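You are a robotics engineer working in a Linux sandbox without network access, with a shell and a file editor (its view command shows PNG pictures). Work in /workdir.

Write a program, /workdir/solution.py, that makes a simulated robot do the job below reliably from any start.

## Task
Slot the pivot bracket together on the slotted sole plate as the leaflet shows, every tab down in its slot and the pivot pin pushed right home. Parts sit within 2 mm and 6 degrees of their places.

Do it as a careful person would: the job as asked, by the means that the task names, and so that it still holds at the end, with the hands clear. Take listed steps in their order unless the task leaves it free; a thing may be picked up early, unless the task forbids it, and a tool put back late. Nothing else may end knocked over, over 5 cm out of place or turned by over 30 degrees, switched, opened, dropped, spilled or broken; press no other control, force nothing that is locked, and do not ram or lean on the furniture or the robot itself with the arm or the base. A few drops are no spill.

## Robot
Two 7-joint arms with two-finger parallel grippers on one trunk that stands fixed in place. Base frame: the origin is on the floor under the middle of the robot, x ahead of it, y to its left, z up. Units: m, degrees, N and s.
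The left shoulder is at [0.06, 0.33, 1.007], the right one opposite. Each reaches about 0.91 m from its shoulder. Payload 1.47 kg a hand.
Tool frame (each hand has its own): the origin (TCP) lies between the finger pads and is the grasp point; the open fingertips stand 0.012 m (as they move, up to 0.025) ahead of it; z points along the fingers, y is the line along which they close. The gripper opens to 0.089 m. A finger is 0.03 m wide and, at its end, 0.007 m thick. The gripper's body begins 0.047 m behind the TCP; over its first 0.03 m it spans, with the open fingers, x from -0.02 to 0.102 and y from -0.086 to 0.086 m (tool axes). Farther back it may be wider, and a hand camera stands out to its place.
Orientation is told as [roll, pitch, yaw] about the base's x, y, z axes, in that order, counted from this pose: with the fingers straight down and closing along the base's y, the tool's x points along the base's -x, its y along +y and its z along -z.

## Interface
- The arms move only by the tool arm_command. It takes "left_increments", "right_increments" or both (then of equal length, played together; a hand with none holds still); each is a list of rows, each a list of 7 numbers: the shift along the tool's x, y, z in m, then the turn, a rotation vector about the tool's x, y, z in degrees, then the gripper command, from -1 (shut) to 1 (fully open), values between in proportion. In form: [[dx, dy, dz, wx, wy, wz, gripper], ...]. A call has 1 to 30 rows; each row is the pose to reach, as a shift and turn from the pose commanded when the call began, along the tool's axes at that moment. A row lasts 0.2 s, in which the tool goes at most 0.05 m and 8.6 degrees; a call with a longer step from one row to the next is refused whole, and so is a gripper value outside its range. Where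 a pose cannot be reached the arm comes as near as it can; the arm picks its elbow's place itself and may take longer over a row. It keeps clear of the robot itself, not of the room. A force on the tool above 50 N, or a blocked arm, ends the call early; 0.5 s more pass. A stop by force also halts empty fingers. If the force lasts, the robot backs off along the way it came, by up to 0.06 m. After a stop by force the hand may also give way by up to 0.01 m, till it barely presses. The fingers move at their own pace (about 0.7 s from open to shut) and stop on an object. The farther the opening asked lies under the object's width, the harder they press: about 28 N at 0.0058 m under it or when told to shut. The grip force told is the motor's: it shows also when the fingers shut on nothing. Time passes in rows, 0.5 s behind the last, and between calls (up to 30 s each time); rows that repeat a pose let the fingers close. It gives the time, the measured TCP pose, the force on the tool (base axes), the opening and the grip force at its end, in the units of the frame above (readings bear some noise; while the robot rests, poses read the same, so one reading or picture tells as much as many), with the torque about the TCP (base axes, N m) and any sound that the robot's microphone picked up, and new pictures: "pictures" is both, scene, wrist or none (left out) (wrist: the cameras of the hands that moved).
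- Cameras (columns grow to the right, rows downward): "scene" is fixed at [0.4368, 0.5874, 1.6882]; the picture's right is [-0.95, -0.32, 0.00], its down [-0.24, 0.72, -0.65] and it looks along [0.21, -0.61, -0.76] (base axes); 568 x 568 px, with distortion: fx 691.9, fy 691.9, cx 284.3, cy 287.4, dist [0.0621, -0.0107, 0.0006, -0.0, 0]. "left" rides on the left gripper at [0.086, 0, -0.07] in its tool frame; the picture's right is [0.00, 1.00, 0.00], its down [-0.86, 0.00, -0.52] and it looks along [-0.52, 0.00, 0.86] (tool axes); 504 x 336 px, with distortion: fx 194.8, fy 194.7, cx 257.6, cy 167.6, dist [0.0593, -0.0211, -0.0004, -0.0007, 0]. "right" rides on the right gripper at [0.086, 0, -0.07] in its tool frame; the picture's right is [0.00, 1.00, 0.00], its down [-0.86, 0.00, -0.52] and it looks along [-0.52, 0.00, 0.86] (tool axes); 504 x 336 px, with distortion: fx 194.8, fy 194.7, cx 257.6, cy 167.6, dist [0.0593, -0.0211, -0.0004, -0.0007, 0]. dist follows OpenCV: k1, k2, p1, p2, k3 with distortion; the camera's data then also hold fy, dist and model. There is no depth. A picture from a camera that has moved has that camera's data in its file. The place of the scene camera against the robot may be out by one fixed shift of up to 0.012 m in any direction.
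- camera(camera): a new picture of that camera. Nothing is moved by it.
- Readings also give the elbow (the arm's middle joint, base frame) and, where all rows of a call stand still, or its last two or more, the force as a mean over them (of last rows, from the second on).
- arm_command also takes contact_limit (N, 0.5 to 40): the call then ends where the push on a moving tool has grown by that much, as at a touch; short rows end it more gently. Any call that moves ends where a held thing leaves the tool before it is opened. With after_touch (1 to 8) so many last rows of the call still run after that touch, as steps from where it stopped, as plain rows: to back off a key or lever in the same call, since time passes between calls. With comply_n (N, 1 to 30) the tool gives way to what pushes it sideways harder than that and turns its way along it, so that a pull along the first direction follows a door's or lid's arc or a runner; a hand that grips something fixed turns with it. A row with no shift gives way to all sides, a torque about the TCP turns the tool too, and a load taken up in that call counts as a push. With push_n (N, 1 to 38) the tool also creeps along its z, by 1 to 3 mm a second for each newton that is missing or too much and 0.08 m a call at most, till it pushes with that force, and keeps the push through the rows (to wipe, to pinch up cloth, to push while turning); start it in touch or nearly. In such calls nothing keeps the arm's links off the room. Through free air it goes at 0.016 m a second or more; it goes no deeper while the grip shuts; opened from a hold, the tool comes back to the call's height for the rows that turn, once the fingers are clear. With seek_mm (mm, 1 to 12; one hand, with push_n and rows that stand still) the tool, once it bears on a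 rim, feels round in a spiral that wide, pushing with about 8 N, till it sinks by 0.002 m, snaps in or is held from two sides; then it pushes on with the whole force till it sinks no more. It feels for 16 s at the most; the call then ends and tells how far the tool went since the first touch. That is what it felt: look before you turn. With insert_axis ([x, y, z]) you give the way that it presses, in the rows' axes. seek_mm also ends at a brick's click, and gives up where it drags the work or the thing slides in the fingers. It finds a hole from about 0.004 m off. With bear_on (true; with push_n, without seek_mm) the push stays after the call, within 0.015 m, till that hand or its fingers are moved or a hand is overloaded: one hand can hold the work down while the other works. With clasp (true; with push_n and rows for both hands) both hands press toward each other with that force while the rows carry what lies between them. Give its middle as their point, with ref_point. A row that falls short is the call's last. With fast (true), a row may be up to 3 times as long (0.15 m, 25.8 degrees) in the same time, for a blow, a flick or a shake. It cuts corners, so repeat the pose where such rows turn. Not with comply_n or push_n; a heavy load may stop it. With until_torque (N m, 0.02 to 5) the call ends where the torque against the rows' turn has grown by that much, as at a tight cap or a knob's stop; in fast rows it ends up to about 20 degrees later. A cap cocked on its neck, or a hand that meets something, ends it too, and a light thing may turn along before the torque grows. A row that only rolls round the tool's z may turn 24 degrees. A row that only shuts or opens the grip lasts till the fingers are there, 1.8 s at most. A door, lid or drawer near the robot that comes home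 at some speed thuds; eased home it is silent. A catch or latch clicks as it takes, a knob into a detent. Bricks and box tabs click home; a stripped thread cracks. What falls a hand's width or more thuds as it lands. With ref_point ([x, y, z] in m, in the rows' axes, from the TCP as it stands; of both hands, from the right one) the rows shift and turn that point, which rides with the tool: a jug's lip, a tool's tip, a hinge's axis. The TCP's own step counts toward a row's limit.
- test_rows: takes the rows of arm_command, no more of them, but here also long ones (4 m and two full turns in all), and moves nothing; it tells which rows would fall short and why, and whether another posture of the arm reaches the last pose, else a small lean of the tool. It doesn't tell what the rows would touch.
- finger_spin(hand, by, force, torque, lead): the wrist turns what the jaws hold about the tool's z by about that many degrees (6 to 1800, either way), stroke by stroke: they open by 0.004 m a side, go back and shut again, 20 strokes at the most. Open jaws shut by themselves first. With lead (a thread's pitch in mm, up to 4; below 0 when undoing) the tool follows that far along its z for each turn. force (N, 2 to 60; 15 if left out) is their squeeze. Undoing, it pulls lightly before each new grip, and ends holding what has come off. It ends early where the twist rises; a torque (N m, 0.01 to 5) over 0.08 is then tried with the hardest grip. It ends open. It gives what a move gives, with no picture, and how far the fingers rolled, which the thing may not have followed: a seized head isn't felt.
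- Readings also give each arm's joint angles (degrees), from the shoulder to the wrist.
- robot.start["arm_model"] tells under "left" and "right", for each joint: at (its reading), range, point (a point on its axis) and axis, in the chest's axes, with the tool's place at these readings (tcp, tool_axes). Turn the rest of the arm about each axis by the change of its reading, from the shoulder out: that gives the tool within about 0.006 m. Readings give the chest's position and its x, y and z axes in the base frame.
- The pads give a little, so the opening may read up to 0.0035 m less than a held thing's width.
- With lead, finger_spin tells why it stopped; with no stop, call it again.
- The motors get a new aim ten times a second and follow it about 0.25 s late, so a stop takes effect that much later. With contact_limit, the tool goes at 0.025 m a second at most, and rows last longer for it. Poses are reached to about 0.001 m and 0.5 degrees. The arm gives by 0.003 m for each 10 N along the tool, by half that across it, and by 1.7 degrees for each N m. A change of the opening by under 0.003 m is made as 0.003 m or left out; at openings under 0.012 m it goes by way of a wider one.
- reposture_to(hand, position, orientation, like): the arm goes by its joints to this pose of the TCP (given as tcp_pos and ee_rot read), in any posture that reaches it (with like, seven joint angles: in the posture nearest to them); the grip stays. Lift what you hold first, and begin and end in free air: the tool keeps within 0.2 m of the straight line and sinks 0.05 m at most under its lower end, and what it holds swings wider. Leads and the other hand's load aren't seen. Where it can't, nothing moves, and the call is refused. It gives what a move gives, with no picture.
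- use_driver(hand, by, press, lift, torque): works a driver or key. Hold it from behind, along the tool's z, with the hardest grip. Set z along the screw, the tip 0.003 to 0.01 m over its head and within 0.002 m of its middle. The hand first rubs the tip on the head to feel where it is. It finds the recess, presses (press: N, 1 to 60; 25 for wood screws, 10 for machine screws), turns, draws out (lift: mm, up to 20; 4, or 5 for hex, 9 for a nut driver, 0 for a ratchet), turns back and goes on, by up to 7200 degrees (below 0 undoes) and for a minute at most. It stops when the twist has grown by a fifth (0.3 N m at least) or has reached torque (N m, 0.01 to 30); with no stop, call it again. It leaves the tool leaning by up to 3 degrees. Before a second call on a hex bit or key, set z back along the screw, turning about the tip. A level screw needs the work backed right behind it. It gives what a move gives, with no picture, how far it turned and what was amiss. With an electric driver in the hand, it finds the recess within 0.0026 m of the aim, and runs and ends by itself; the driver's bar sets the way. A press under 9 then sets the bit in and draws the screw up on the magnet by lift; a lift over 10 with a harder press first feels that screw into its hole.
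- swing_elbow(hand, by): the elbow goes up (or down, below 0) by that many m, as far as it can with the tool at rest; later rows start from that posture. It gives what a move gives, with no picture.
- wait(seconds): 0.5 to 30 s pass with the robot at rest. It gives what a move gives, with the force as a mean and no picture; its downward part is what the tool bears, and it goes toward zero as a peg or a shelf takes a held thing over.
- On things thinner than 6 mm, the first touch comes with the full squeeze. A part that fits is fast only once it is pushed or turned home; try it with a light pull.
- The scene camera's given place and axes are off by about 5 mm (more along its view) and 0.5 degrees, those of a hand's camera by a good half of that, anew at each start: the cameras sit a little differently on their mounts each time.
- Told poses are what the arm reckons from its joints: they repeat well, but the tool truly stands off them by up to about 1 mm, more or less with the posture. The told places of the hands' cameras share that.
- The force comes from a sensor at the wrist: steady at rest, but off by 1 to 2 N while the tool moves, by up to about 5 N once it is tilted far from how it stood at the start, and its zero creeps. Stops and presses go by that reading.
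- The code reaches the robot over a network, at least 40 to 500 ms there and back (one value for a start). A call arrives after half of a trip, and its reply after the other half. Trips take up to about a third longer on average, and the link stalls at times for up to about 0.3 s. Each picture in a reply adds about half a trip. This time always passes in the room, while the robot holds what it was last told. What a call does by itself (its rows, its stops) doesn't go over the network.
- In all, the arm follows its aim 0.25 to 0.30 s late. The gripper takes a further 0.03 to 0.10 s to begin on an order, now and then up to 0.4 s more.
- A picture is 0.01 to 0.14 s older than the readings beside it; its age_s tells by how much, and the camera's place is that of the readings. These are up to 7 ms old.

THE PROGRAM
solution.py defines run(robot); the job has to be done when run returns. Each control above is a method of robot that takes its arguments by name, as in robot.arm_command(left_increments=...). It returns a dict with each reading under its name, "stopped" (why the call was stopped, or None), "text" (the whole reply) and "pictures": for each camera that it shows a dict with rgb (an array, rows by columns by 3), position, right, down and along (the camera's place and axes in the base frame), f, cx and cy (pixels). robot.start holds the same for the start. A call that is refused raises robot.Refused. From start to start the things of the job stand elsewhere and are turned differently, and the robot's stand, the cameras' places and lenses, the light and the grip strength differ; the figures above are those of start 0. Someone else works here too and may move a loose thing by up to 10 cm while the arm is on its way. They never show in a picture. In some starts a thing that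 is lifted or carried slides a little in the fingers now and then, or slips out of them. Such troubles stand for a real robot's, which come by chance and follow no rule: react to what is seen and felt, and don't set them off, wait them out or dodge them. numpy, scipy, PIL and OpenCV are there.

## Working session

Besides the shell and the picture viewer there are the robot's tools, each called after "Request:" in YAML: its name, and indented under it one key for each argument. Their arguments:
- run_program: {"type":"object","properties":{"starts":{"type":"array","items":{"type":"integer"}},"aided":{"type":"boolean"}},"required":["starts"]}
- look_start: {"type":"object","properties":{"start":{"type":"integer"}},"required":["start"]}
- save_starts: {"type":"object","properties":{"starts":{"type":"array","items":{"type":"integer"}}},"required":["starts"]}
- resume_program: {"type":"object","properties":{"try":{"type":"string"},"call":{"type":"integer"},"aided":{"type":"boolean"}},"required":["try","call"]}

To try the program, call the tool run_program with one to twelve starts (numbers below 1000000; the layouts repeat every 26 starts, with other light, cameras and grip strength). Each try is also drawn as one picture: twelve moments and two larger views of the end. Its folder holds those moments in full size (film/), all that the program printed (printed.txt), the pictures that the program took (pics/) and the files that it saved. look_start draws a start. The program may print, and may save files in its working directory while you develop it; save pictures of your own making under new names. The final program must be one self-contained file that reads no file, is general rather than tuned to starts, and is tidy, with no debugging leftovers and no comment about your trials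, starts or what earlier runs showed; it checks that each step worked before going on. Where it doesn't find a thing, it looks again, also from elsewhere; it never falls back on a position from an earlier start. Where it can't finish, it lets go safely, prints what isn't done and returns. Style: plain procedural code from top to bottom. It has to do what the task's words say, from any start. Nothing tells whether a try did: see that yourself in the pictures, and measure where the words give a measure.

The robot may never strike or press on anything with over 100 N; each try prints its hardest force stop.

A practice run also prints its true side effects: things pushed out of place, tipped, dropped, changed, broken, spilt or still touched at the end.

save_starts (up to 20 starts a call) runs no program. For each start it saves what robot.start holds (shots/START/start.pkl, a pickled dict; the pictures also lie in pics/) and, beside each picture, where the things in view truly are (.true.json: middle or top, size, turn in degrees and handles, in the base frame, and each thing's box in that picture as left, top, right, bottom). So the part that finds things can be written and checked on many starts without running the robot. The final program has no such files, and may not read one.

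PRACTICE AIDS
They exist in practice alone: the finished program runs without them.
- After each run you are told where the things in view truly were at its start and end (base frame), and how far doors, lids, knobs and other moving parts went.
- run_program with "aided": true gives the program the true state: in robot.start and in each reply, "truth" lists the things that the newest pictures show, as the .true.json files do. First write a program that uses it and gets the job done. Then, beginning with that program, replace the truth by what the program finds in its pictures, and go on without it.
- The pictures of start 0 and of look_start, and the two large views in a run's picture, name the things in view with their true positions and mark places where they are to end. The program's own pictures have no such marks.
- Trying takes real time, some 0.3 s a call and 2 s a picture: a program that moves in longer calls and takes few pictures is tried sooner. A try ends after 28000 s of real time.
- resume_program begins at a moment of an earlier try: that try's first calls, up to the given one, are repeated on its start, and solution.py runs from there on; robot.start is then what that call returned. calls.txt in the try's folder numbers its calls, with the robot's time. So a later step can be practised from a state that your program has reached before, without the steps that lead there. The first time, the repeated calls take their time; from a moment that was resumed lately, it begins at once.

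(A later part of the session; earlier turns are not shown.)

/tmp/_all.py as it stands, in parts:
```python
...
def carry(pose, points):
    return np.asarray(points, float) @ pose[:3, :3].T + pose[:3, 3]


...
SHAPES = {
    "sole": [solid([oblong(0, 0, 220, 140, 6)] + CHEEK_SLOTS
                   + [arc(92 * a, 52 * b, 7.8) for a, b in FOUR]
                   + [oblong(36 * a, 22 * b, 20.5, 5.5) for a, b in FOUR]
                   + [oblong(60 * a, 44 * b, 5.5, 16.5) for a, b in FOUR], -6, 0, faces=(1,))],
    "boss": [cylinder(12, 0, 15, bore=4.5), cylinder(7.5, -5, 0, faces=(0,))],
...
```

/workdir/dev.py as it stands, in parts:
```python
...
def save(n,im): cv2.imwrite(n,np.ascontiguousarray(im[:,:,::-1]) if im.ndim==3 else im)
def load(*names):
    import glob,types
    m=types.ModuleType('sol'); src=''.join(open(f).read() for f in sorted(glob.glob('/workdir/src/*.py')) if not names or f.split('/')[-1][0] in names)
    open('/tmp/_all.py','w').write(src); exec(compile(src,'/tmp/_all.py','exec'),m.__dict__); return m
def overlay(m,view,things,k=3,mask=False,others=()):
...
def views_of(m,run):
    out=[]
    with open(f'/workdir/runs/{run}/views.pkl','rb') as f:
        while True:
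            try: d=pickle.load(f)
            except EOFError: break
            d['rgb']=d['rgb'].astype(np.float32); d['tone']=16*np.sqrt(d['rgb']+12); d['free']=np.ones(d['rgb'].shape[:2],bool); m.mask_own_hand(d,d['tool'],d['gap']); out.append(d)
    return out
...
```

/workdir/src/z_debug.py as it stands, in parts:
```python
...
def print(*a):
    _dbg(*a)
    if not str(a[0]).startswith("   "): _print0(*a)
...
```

```bash
cd /workdir; grep -vE "feel|^ +[0-9.]+ [lr] n" runs/020_start0/log.txt | cut -c1-170 | head -120
```

```text
      look #0 right
   held fit boss 0.8 44 [-0.73  0.1  -0.21 -0.01  0.85  0.  ]
   sole fit 0.77 246 [-0.2   0.05  0.55  0.01 -0.01  0.04]
  in boss right 8 s [ 0.61  0.31 -0.78  0.1   0.1   0.17]
      look #1 right
   seat fit boss 0.91 66 [ 0.2   0.17 -0.18  0.29  0.25 -0.  ]
   == boss left [ 0.555 -0.12   0.744] tilt 5
      look #2 left
   part fit boss 0.83 79 [-0.53  0.33 -0.1  -0.   -0.   -0.  ]
      look #3 left
   held fit boss 0.85 44 [ 0.89  0.04  1.23  0.01 -0.72 -0.  ]
   sole fit 0.63 247 [ 1.88  0.1   0.51  0.04 -0.04 -0.12]
  in boss left 7 s [ 0.63 -0.09 -1.56  0.1  -0.3   0.08]
      look #4 left
   seat fit boss 0.79 66 [ 0.04 -0.33 -1.72 -0.48 -0.96  0.  ]
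   == boss right [ 0.54  -0.055  0.743] tilt 5
      look #5 right
   part fit boss 0.91 78 [0.34 0.54 0.16 0.   0.   0.  ]
      look #6 right
   held fit boss 0.69 44 [-1.57  0.32 -0.87 -0.    1.12 -0.  ]
   sole fit 0.77 300 [-1.86 -0.69 -0.05 -0.04 -0.04 -0.07]
  in boss right 8 s [ 0.61  0.48 -1.7   0.1  -0.1   0.06]
      look #7 right
   seat fit boss 0.9 66 [ 0.27  0.38 -1.33  0.04  0.46  0.  ]
   == boss left [ 0.557 -0.166  0.744] tilt 10
      look #8 left
   part fit boss 0.75 81 [-0.52  0.26 -0.24 -0.   -0.   -0.  ]
         >> heard thud
         >> stopped in row 9 (left hand) the held thing left the tool; the commanded pose is now the measured one
TROUBLE 329.7 boss a move was cut short (stopped in row 9 (left hand): the held thing left the tool)
         >> heard thud, thud
      look #9 left
      look #10 left
      look #11 left
      look #12 left
      look #13 left
      look #14 right
      look #15 right
      look #16 right
      look #17 right
   review sole 0.7364623999381086 2479
   == boss left [0.85  0.167 0.744] tilt 30
      look #18 left
   part fit boss 0.8 84 [ 0.47  0.31  0.41  0.   -0.   -0.  ]
      look #19 left
   held fit boss 0.59 56 [ 0.23 -0.08 -1.19 -0.02 -0.5   0.  ]
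   sole fit 0.75 229 [ 0.81 -0.1   1.03  0.01 -0.02 -0.08]
  in boss left 7 s [ 0.18 -0.48 -0.79 -0.09  0.1   0.31]
      look #20 left
   seat fit boss 0.74 84 [ 0.03 -0.12  0.68  1.29  0.65  0.  ]
   == long rib left [0.76  0.195 0.75 ] tilt 10
      look #21 left
   part fit long rib 0.64 283 [ 0.06  0.5   0.61  0.   -0.   -0.24]
      look #22 left
   held fit long rib 0.59 158 [-0.13 -0.04  1.62 -0.04 -0.71  0.06]
   sole fit 0.51 461 [ 0.89 -0.47 -0.16  0.08  0.02  0.15]
  in long rib left 8 s [ 1.6  -0.55 -1.06 -0.1  -0.3  -0.11]
      look #23 left
   seat fit long rib 0.78 291 [-0.43  0.06  1.11 -0.27 -0.31 -0.22]
   == long rib left [0.71  0.195 0.75 ] tilt 20
      look #24 left
   part fit long rib 0.71 269 [-1.68  0.76  1.14  0.   -0.   -0.27]
      look #25 left
   held fit long rib 0.74 164 [ 0.23 -0.    0.4   0.07  0.13 -0.05]
   sole fit 0.51 545 [ 0.53  0.32  0.17 -0.1   0.08  0.07]
  in long rib left 7 s [-0.09  0.35 -0.61  0.   -0.    0.04]
      look #26 left
   seat fit long rib 0.75 265 [ 0.06  0.95 -0.01  0.23  0.29  0.04]
   == cross rib left [0.66  0.195 0.75 ] tilt 5
      look #27 left
   part fit cross rib 0.75 167 [-1.88  0.74  0.52 -0.    0.   -0.38]
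      look #28 left
   held fit cross rib 0.65 88 [ 1.59  0.09  1.44 -0.06 -0.75 -0.28]
   sole fit 0.55 895 [-1.49  0.34 -0.46 -0.13  0.   -0.28]
  in cross rib left 26 s [-0.57  0.46 -0.87 -0.   -0.1  -0.08]
      look #29 left
   seat fit cross rib 0.65 137 [-0.34  0.37 -0.77  0.65 -0.35 -0.32]
   == cross rib left [0.61  0.195 0.75 ] tilt 10
      look #30 left
   part fit cross rib 0.73 160 [-1.27  0.93 -0.07 -0.    0.   -0.67]
      look #31 left
   held fit cross rib 0.68 87 [ 0.62  0.3   1.84 -0.02 -0.37  0.14]
   sole fit 0.58 971 [-0.01  0.02 -1.03  0.11 -0.03  0.16]
  in cross rib left 24 s [-0.06  0.38 -0.22 -0.2  -0.1   0.02]
      look #32 left
   seat fit cross rib 0.61 164 [ 0.26  0.61  1.69 -0.15 -0.5  -0.05]
   == deck right [ 0.67  -0.29   0.762] tilt 5
      look #33 right
   part fit deck 0.78 361 [ 0.34  0.21  0.16 -0.   -0.    0.05]
      look #34 right
   held fit deck 0.71 308 [-0.19  0.05  0.04 -0.09 -0.02  0.13]
   sole fit 0.59 431 [-0.69  0.77  0.22 -0.08 -0.03 -0.17]
  in deck right 8 s [-0.32  0.25  2.4  -0.1   0.1   0.02]
      look #35 right
   seat fit deck 0.8 331 [ 0.12 -0.24  1.04 -0.24 -0.1   0.22]
   == cheek right [ 0.765 -0.333  0.795] tilt 5
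      look #36 right
   part fit cheek 0.72 180 [-0.27  0.28 -0.16 -0.   -0.   -0.52]
      look #37 right
   held fit cheek 0.88 70 [ 1.89  0.28 -0.29  0.05 -1.14  0.  ]
   sole fit 0.66 1145 [-0.27 -0.92  1.14  0.05 -0.11  0.18]
TROUBLE 694.9 cheek the cheek would not go in
END still held
```

View /workdir/runs/020_start0/film.png

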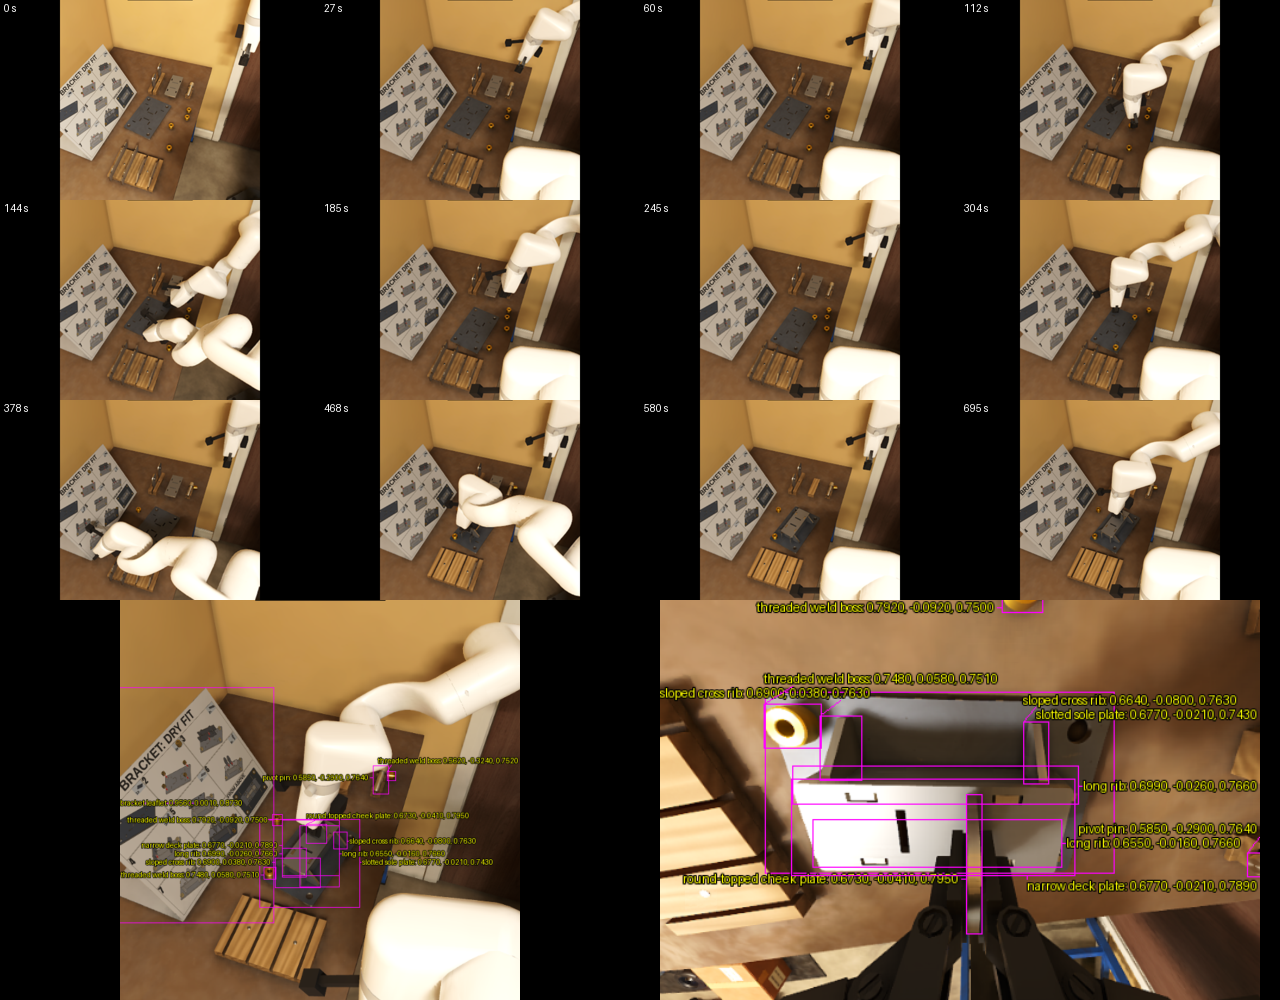

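```bash
cd /workdir; grep -n -B12 -A6 "TROUBLE 329" runs/020_start0/log.txt | cut -c1-220; cat > q.py <<'E'
from dev import *
m=load(); V=views_of(m,'020_start0')
for k in (7,8,9,10,11,12,13,14,15,16,17,18):
    v=V[k]; print(k,round(v['t']),[(t['name'][-4:],[round(c,3) for c in t['centre']],t.get('yaw') if 'sole' in t['name'] else t.get('tilt')) for t in v['truth'] if 'boss' in t['name'] or 'sole' in t['name']])
save('v/a.png',np.vstack([np.hstack([V[k]['rgb'] for k in r]) for r in ((7,8,9),(13,14,17))]).astype(np.uint8))
E
python3 q.py; grep "feel" runs/020_start0/log.txt | tail -n 95 | awk 'NR<32 || NR%8==0' | cut -c7-120
```

```text
66-   == boss left [ 0.557 -0.166  0.744] tilt 10
67-       313.9 r n15 [ 0.44  -0.3    0.989] e[-0.1 -0.4 -0.4] a0.3 F[0.0, -0.5, 0.4] T[0.08, 0.0, -0.01] w35.5 q7 0 el-0.33 s0.382  
68-       320.4 l n21 [ 0.556 -0.164  0.824] e[-0.6  0.6 -0.2] a0.3 F[-0.5, -0.6, 0.0] T[0.09, -0.05, 0.02] w88.8 q7 5 el0.17 s0.584  
69-      look #8 left
70-   part fit boss 0.75 81 [-0.52  0.26 -0.24 -0.   -0.   -0.  ]
71-       322.1 l n2 [ 0.556 -0.163  0.808] e[ 0.3 -0.3  0. ] a0.1 F[-0.7, -0.8, 0.0] T[0.13, -0.08, 0.03] w35.5 q7 5 el0.17 s0.582  
72-       324.4 l n2 [ 0.556 -0.163  0.773] e[ 0.  -0.5  0.3] a0.1 F[-0.6, -0.7, 0.1] T[0.1, -0.08, 0.02] w35.5 q7 6 el0.16 s0.581 {'contact_limit': 6} 
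73-       325.8 l n2 [ 0.556 -0.164  0.774] e[-0.1  0.   0.2] a0.0 F[-0.7, -0.8, 0.3] T[0.1, -0.08, 0.02] w23.6 q7 6 el0.16 s0.581  
74-       327.1 l n2 [ 0.556 -0.164  0.786] e[ 0.2  0.5 -0.1] a0.1 F[-0.3, -0.9, -0.3] T[0.13, -0.04, 0.01] w23.6 q7 6 el0.16 s0.581  
75-       329.7 l n24 [0.742 0.063 0.787] e[-126.1 -152.5   28.8] a13.2 F[-1.0, -1.3, -0.2] T[0.18, -0.12, 0.03] w0.0 q7 3 el0.20 s0.614  stopped in row 9 (left hand): the held thing left the tool; the commanded pose is 
76-         >> heard thud
77-         >> stopped in row 9 (left hand) the held thing left the tool; the commanded pose is now the measured one
78:TROUBLE 329.7 boss a move was cut short (stopped in row 9 (left hand): the held thing left the tool)
79-       331.0 l n2 [ 0.616 -0.089  0.866] e[-0.1 -0.3 -0.3] a0.0 F[-0.2, -0.8, -0.4] T[0.11, -0.02, 0.01] w36.0 q7 3 el0.20 s0.587  
80-         >> heard thud, thud
81-      look #9 left
82-       335.5 l n16 [0.556 0.302 0.919] e[0.4 0.5 0.4] a0.3 F[-0.9, -1.4, 0.1] T[0.21, -0.13, 0.05] w36.0 q7 0 el0.33 s0.382  
83-      look #10 left
84-       338.6 l n9 [0.756 0.283 0.919] e[-0.   0.8 -0.6] a0.5 F[-1.6, -1.3, 0.0] T[0.18, -0.23, 0.05] w36.0 q7 0 el0.31 s0.575  
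7 309 [('late', [0.677, -0.019, 0.743], -100.0), ('boss', [0.61, -0.101, 0.751], 0), ('boss', [0.713, -0.118, 0.751], 0), ('boss', [0.641, 0.081, 0.751], 0), ('boss', [0.557, -0.165, 0.75], 0)]
8 320 [('late', [0.677, -0.019, 0.743], -100.0), ('boss', [0.61, -0.101, 0.751], 0), ('boss', [0.713, -0.118, 0.751], 0), ('boss', [0.641, 0.081, 0.751], 0), ('boss', [0.557, -0.165, 0.75], 0)]
9 331 [('late', [0.677, -0.021, 0.743], -102.0), ('boss', [0.199, 0.273, 0.01], 180), ('boss', [0.85, 0.167, 0.75], 0), ('boss', [0.792, -0.092, 0.75], 180), ('boss', [0.562, -0.324, 0.752], 90)]
10 336 [('late', [0.677, -0.021, 0.743], -102.0), ('boss', [0.199, 0.273, 0.01], 180), ('boss', [0.85, 0.167, 0.75], 0), ('boss', [0.792, -0.092, 0.75], 180), ('boss', [0.562, -0.324, 0.752], 90)]
11 339 [('late', [0.677, -0.021, 0.743], -102.0), ('boss', [0.199, 0.273, 0.01], 180), ('boss', [0.85, 0.167, 0.75], 0), ('boss', [0.792, -0.092, 0.75], 180), ('boss', [0.562, -0.324, 0.752], 90)]
12 342 [('late', [0.677, -0.021, 0.743], -102.0), ('boss', [0.199, 0.273, 0.01], 180), ('boss', [0.85, 0.167, 0.75], 0), ('boss', [0.792, -0.092, 0.75], 180), ('boss', [0.562, -0.324, 0.752], 90)]
13 345 [('late', [0.677, -0.021, 0.743], -102.0), ('boss', [0.199, 0.273, 0.01], 180), ('boss', [0.85, 0.167, 0.75], 0), ('boss', [0.792, -0.092, 0.75], 180), ('boss', [0.562, -0.324, 0.752], 90)]
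14 352 [('late', [0.677, -0.021, 0.743], -102.0), ('boss', [0.199, 0.273, 0.01], 180), ('boss', [0.85, 0.167, 0.75], 0), ('boss', [0.792, -0.092, 0.75], 180), ('boss', [0.562, -0.324, 0.752], 90)]
15 355 [('late', [0.677, -0.021, 0.743], -102.0), ('boss', [0.199, 0.273, 0.01], 180), ('boss', [0.85, 0.167, 0.75], 0), ('boss', [0.792, -0.092, 0.75], 180), ('boss', [0.562, -0.324, 0.752], 90)]
16 358 [('late', [0.677, -0.021, 0.743], -102.0), ('boss', [0.199, 0.273, 0.01], 180), ('boss', [0.85, 0.167, 0.75], 0), ('boss', [0.792, -0.092, 0.75], 180), ('boss', [0.562, -0.324, 0.752], 90)]
17 361 [('late', [0.677, -0.021, 0.743], -102.0), ('boss', [0.199, 0.273, 0.01], 180), ('boss', [0.85, 0.167, 0.75], 0), ('boss', [0.792, -0.092, 0.75], 180), ('boss', [0.562, -0.324, 0.752], 90)]
18 373 [('late', [0.677, -0.021, 0.743], -102.0), ('boss', [0.199, 0.273, 0.01], 180), ('boss', [0.85, 0.167, 0.75], 0), ('boss', [0.792, -0.092, 0.75], 180), ('boss', [0.562, -0.324, 0.752], 90)]
feel 0 [ 0.3  0.4 -0.2 -0.1 -0.1  0. ] [1.2 1.3 2.8] [-0.02  0.17  0.03]
feel 1 [ 0.2  0.3 -0.2 -0.2 -0.1  0. ] [-0.1  1.1  4.7] [-0.03 -0.12  0.06]
feel 0 [0.1 0.6 9.4 0.1 0.3 0.6] [0. 0. 0.] [0. 0. 0.]
feel 0 [-0.5  0.2  6.8  0.  -0.3  0. ] [ 0.5  0.1 -0.1] [-0.01  0.08 -0.  ]
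feel 0 [ 0.1 -0.6  4.7 -0.3  0.1  0.1] [0.1 0.1 0.6] [-0.01  0.02 -0.  ]
feel 0 [ 0.6 -0.2  2.7  0.5 -0.1 -0. ] [0.1 0.  0.2] [-0.01  0.02 -0.01]
feel 0 [-0.3  0.5  1.  -0.2  0.1  0. ] [ 0.3 -0.2  1. ] [ 0.03  0.03 -0.01]
feel 1 [-0.2  0.2  0.9 -0.1  0.1  0. ] [-0.4  0.2  4.7] [ 0.07  0.03 -0.02]
feel 0 [-0.2 -0.1 56.1  0.1  0.1  0.1] [0. 0. 0.] [0. 0. 0.]
feel 0 [-0.1  0.  52.6  0.1  0.1  0.1] [0.3 0.2 0.4] [-0.02  0.05  0.01]
feel 0 [-0.7 -0.2 48.5 -0.2 -0.2  0. ] [0.5 0.7 0.1] [0.02 0.09 0.02]
feel 0 [-0.3 -0.1 45.   0.2  0.   0.1] [ 0.4 -0.1  0.3] [-0.06  0.07  0.02]
feel 0 [-0.3  0.4 41.2  0.1  0.1  0.1] [0.3 0.2 0. ] [-0.02  0.05  0.01]
feel 0 [-0.   0.  37.5 -0.3 -0.1  0. ] [-0.1  0.1 -0.3] [0.02 0.06 0.02]
feel 0 [-0.1 -0.3 33.9 -0.1 -0.   0.1] [-0.3  1.  -0.1] [0.04 0.07 0.03]
feel 0 [ 0.3 -0.3 30.1  0.2 -0.3 -0.4] [-0.6  0.3  0.3] [0.02 0.07 0.01]
feel 0 [ 0.2 -0.1 26.4  0.2 -0.3  0.1] [-0.4  0.2  0.2] [-0.02  0.08  0.01]
feel 0 [ 0.3  0.2 22.8 -0.1  0.3  0.1] [-0.4  0.1  0.1] [-0.03  0.04  0.01]
feel 0 [ 0.4  0.1 19.2 -0.1  0.3  0.1] [-0.3  0.3  0.3] [-0.06  0.08 -0.  ]
feel 0 [-0.1 -0.2 15.5  0.2 -0.2 -0.4] [0.1 0.2 0. ] [0.02 0.01 0.02]
feel 0 [-0.1 -0.3 11.5  0.1 -0.1  0.2] [ 0.1 -0.1  0.2] [0.03 0.02 0.02]
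feel 0 [ 0.3  0.8  8.5  0.  -0.1  0.1] [-0.  -0.7 -0.1] [0.04 0.03 0.  ]
feel 0 [-0.3  0.2  4.7  0.  -0.1  0.1] [1.  0.3 0.3] [0.02 0.08 0.01]
feel 0 [-0.2 -0.   2.6  0.1  0.   0.2] [-1.   0.6  2.4] [ 0.02 -0.02 -0.01]
feel 1 [-0.   0.2  2.7 -0.1  0.2 -0.5] [-1.8 -0.2  6. ] [ 0.01 -0.1   0.02]
feel 2 [-0.1 -0.   2.6  0.1  0.   0.1] [-0.   0.6  4.6] [ 0.03 -0.02 -0.  ]
feel 3 [-0.1  0.   2.6  0.   0.1 -0. ] [-2.2 -0.8  6.6] [ 0.05 -0.09 -0.04]
feel 4 [-0.2 -0.   2.6  0.1  0.   0.1] [-0.7  0.5  4.3] [-0.02 -0.01  0.01]
feel 5 [-0.2 -0.   2.6  0.1  0.   0.1] [-0.3  0.3  4.3] [-0.01  0.01  0.01]
feel 6 [-0.2  0.1  2.6  0.5  0.1  0.4] [-0.4 -0.1  4.2] [ 0.01 -0.06 -0.03]
feel 7 [-0.4 -0.   2.3  1.2 -0.1  0.4] [1.1 0.9 2.9] [0.03 0.06 0.  ]
feel 8 [-0.4 -0.   2.3  1.2 -0.1  0.5] [0.  0.  2.3] [0.04 0.01 0.02]
feel 16 [-0.   0.4  2.5 -0.4  0.2  1.2] [-2.9  2.   4.8] [ 0.09 -0.07 -0.2 ]
feel 24 [-0.  -0.2  2.7  0.1 -0.1  0.6] [-1.5  1.1  3.8] [ 0.08  0.03 -0.01]
feel 32 [-0.1 -0.2  2.6  0.6 -0.  -1. ] [-1.4  2.2  4. ] [-0.02  0.02  0.04]
feel 40 [-0.1  0.   2.5 -0.4  0.  -1.4] [-1.4  1.6  3.9] [ 0.23 -0.05  0.28]
feel 48 [-0.1 -0.2  2.4  0.9 -0.  -1. ] [-1.8  2.5  4. ] [-0.04 -0.05  0.07]
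feel 56 [-0.1  0.2  2.5 -0.3 -0.   1.2] [-1.   1.7  4.8] [-0.03  0.   -0.25]
feel 64 [-0.1 -0.1  2.4  0.2  0.   1.3] [0.6 1.3 2. ] [ 0.07  0.23 -0.28]
```

View /workdir/v/a.png

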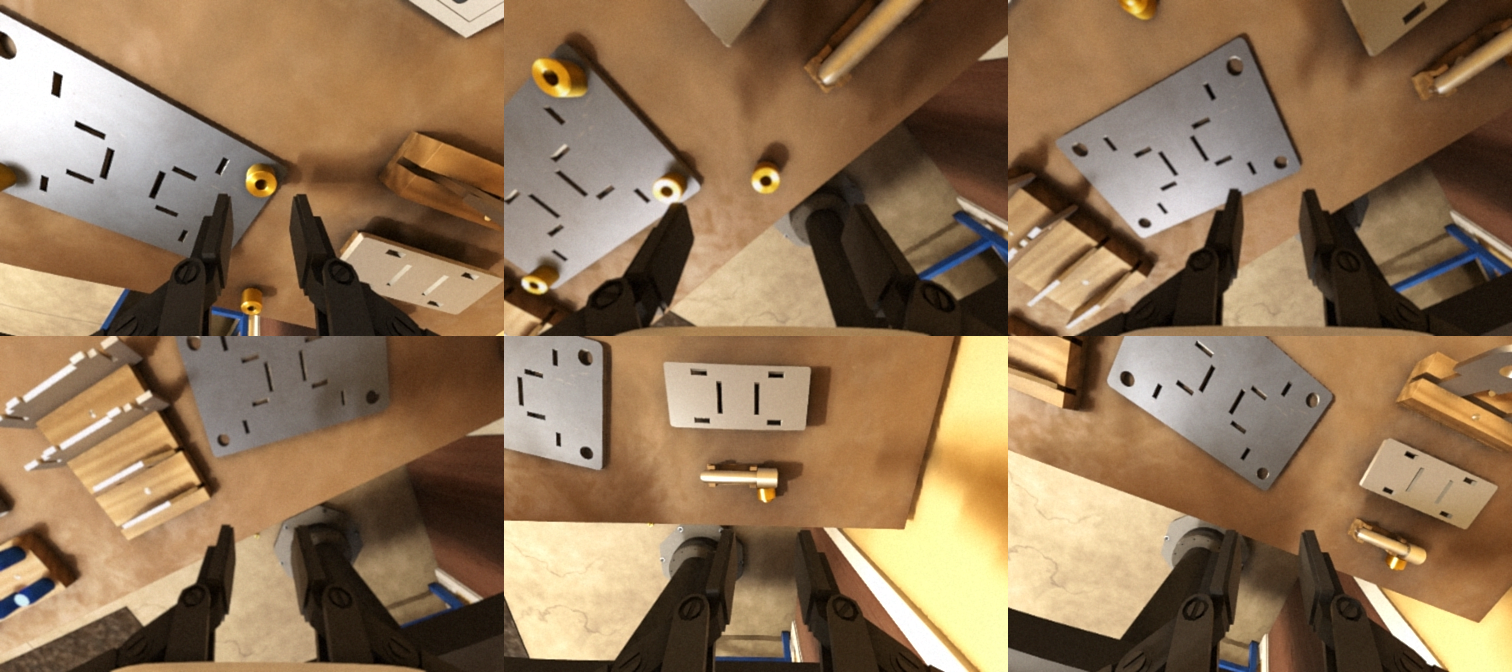

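```bash
cd /workdir; cat >> dev.py <<'E'
CENTRE={'boss':(0,0,5),'long rib':(0,0,20),'cross rib':(0,0,17.5),'deck':(0,0,3),'cheek':(0,0,3),'pin':(-20.75,0,0),'sole':(0,0,-3)}
def true_near(v,name,p):
    c=[t for t in v['truth'] or [] if name in t['name'] and 'stop' not in t['name']]
    return min(c,key=lambda t:np.linalg.norm(np.array(t['centre'])-p)) if c else None
def held_errors(m,V):
    for k,v in enumerate(V):
        for h,(n,q) in v['held'].items():
            if h!=v['hand']: continue
            P=v['tool']@q; c=m.carry(P,np.array(CENTRE[n])*1e-3); t=true_near(v,n,c)
            S=[x for x in v['things'] if x['name']=='sole'][0]['pose']; cs=m.carry(S,np.array(CENTRE['sole'])*1e-3); ts=true_near(v,'sole',cs)
            if t: print(k,round(v['t']),n,h,'true-est',(np.array(t['centre'])-c)@P[:3,:3]*1e3,'tilt',t.get('tilt'),'| sole',(np.array(ts['centre'])-cs)*1e3 if ts else None)
E
cat > q.py <<'E'
from dev import *
m=load(); V=views_of(m,'020_start0'); print(V[37]['truth'][0]); held_errors(m,V)
for k in (36,33,27): print([(t['name'],t['pose'][:3,3]*1e3) for t in V[k+1]['things'] if t.get('in hand')], V[k]['bench'])
E
python3 q.py; grep -A9 "== cheek" runs/020_start0/log.txt | cut -c1-180
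```

```text
{'name': 'slotted sole plate', 'centre': [0.677, -0.021, 0.743], 'size': [0.22, 0.14, 0.006], 'yaw': -102.0, 'tilt': 0, 'foot_top_z': [0.74, 0.746]}
0 222 boss right true-est [-0.33 -0.07  0.64] tilt 0 | sole [ 0.4  -0.08  1.11]
3 264 boss left true-est [ 0.95 -1.17  1.31] tilt 0 | sole [0.49 0.1  0.57]
6 298 boss right true-est [-0.24  0.79  1.5 ] tilt 0 | sole [ 0.26 -1.76  0.05]
19 384 boss left true-est [-0.67 -0.32  0.76] tilt 0 | sole [-0.25  0.1   0.99]
22 412 long rib left true-est [-0.66 -0.68  0.58] tilt 0 | sole [-0.52 -0.67 -0.04]
25 439 long rib left true-est [ 1.62 -0.84  0.27] tilt 0 | sole [-1.18 -1.43  0.11]
28 466 cross rib left true-est [ 0.88 -0.34  1.26] tilt 1 | sole [-0.98 -2.02 -0.05]
31 512 cross rib left true-est [ 0.14 -1.23  2.34] tilt 0 | sole [-0.32 -0.64  0.4 ]
34 564 deck right true-est [-0.31 -0.18  0.81] tilt 0 | sole [-0.3  -0.63  1.43]
37 603 cheek right true-est [ 0.28  0.29 -3.01] tilt 0 | sole [ 0.6  -0.13  1.21]
[('cheek', array([ 765.02, -333.13,  794.71]))] 0.739317324350445
[('deck', array([ 669.65, -289.69,  761.69]))] 0.739317324350445
[('cross rib', array([661.  , 196.6 , 750.03]))] 0.739317324350445
   == cheek right [ 0.765 -0.333  0.795] tilt 5
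       580.0 r n16 [ 0.44  -0.3    0.989] e[-2.  -0.2 -1.6] a0.5 F[0.1, -0.2, -0.5] T[0.03, 0.03, 0.0] w88.8 q7 3 el-0.35 s0.382  
       581.1 r n1 [ 0.44  -0.3    0.989] e[0.2 0.7 0.4] a0.2 F[-0.1, -0.4, -0.5] T[0.07, -0.01, 0.0] w88.8 q7 3 el-0.35 s0.382  
       586.7 r n17 [ 0.765 -0.332  0.885] e[ 0.3 -1.8  1.1] a0.3 F[-0.4, -0.7, 0.2] T[0.09, -0.06, 0.01] w88.8 q7 89 el-0.31 s0.641  
       587.7 r n1 [ 0.765 -0.332  0.885] e[-0.5  0.5 -0.7] a0.3 F[0.2, -0.7, -0.1] T[0.1, 0.03, 0.0] w88.8 q7 89 el-0.31 s0.641  
      look #36 right
   part fit cheek 0.72 180 [-0.27  0.28 -0.16 -0.   -0.   -0.52]
       589.4 r n2 [ 0.765 -0.332  0.87 ] e[-0.5 -0.3 -0.2] a0.6 F[0.4, -0.3, -0.4] T[0.04, 0.06, 0.0] w15.6 q7 89 el-0.31 s0.639  
       591.6 r n1 [ 0.765 -0.332  0.835] e[ 0.9 -0.   0.2] a0.3 F[0.1, -0.4, -0.2] T[0.06, 0.03, 0.0] w15.6 q7 89 el-0.31 s0.634 {'contact_limit': 6} 
       593.1 r n2 [ 0.766 -0.332  0.835] e[-0.2  0.  -0.1] a0.1 F[-0.5, -0.5, -0.1] T[0.09, 0.08, 0.0] w4.8 q7 89 el-0.31 s0.634  
```

```bash
cd /workdir; cat > q.py <<'E'
from dev import *
m=load(); V=views_of(m,'020_start0')
ims=[]
for k in (3,22,28,37):
    v=V[k]; n,q=v['held'][v['hand']]
    a=cv2.resize(v['rgb'].astype(np.uint8),None,fx=4,fy=4,interpolation=cv2.INTER_CUBIC)
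    b=overlay(m,v,[(m.SHAPES[n],v['tool']@q)],4)
    c=int(v['c'][0]*4)
    ims+= [a[150:1150,c-90:c+90],b[150:1150,c-90:c+90]]
save('v/a.png',np.hstack(ims))
E
python3 q.py
```

```text
(no output)
```

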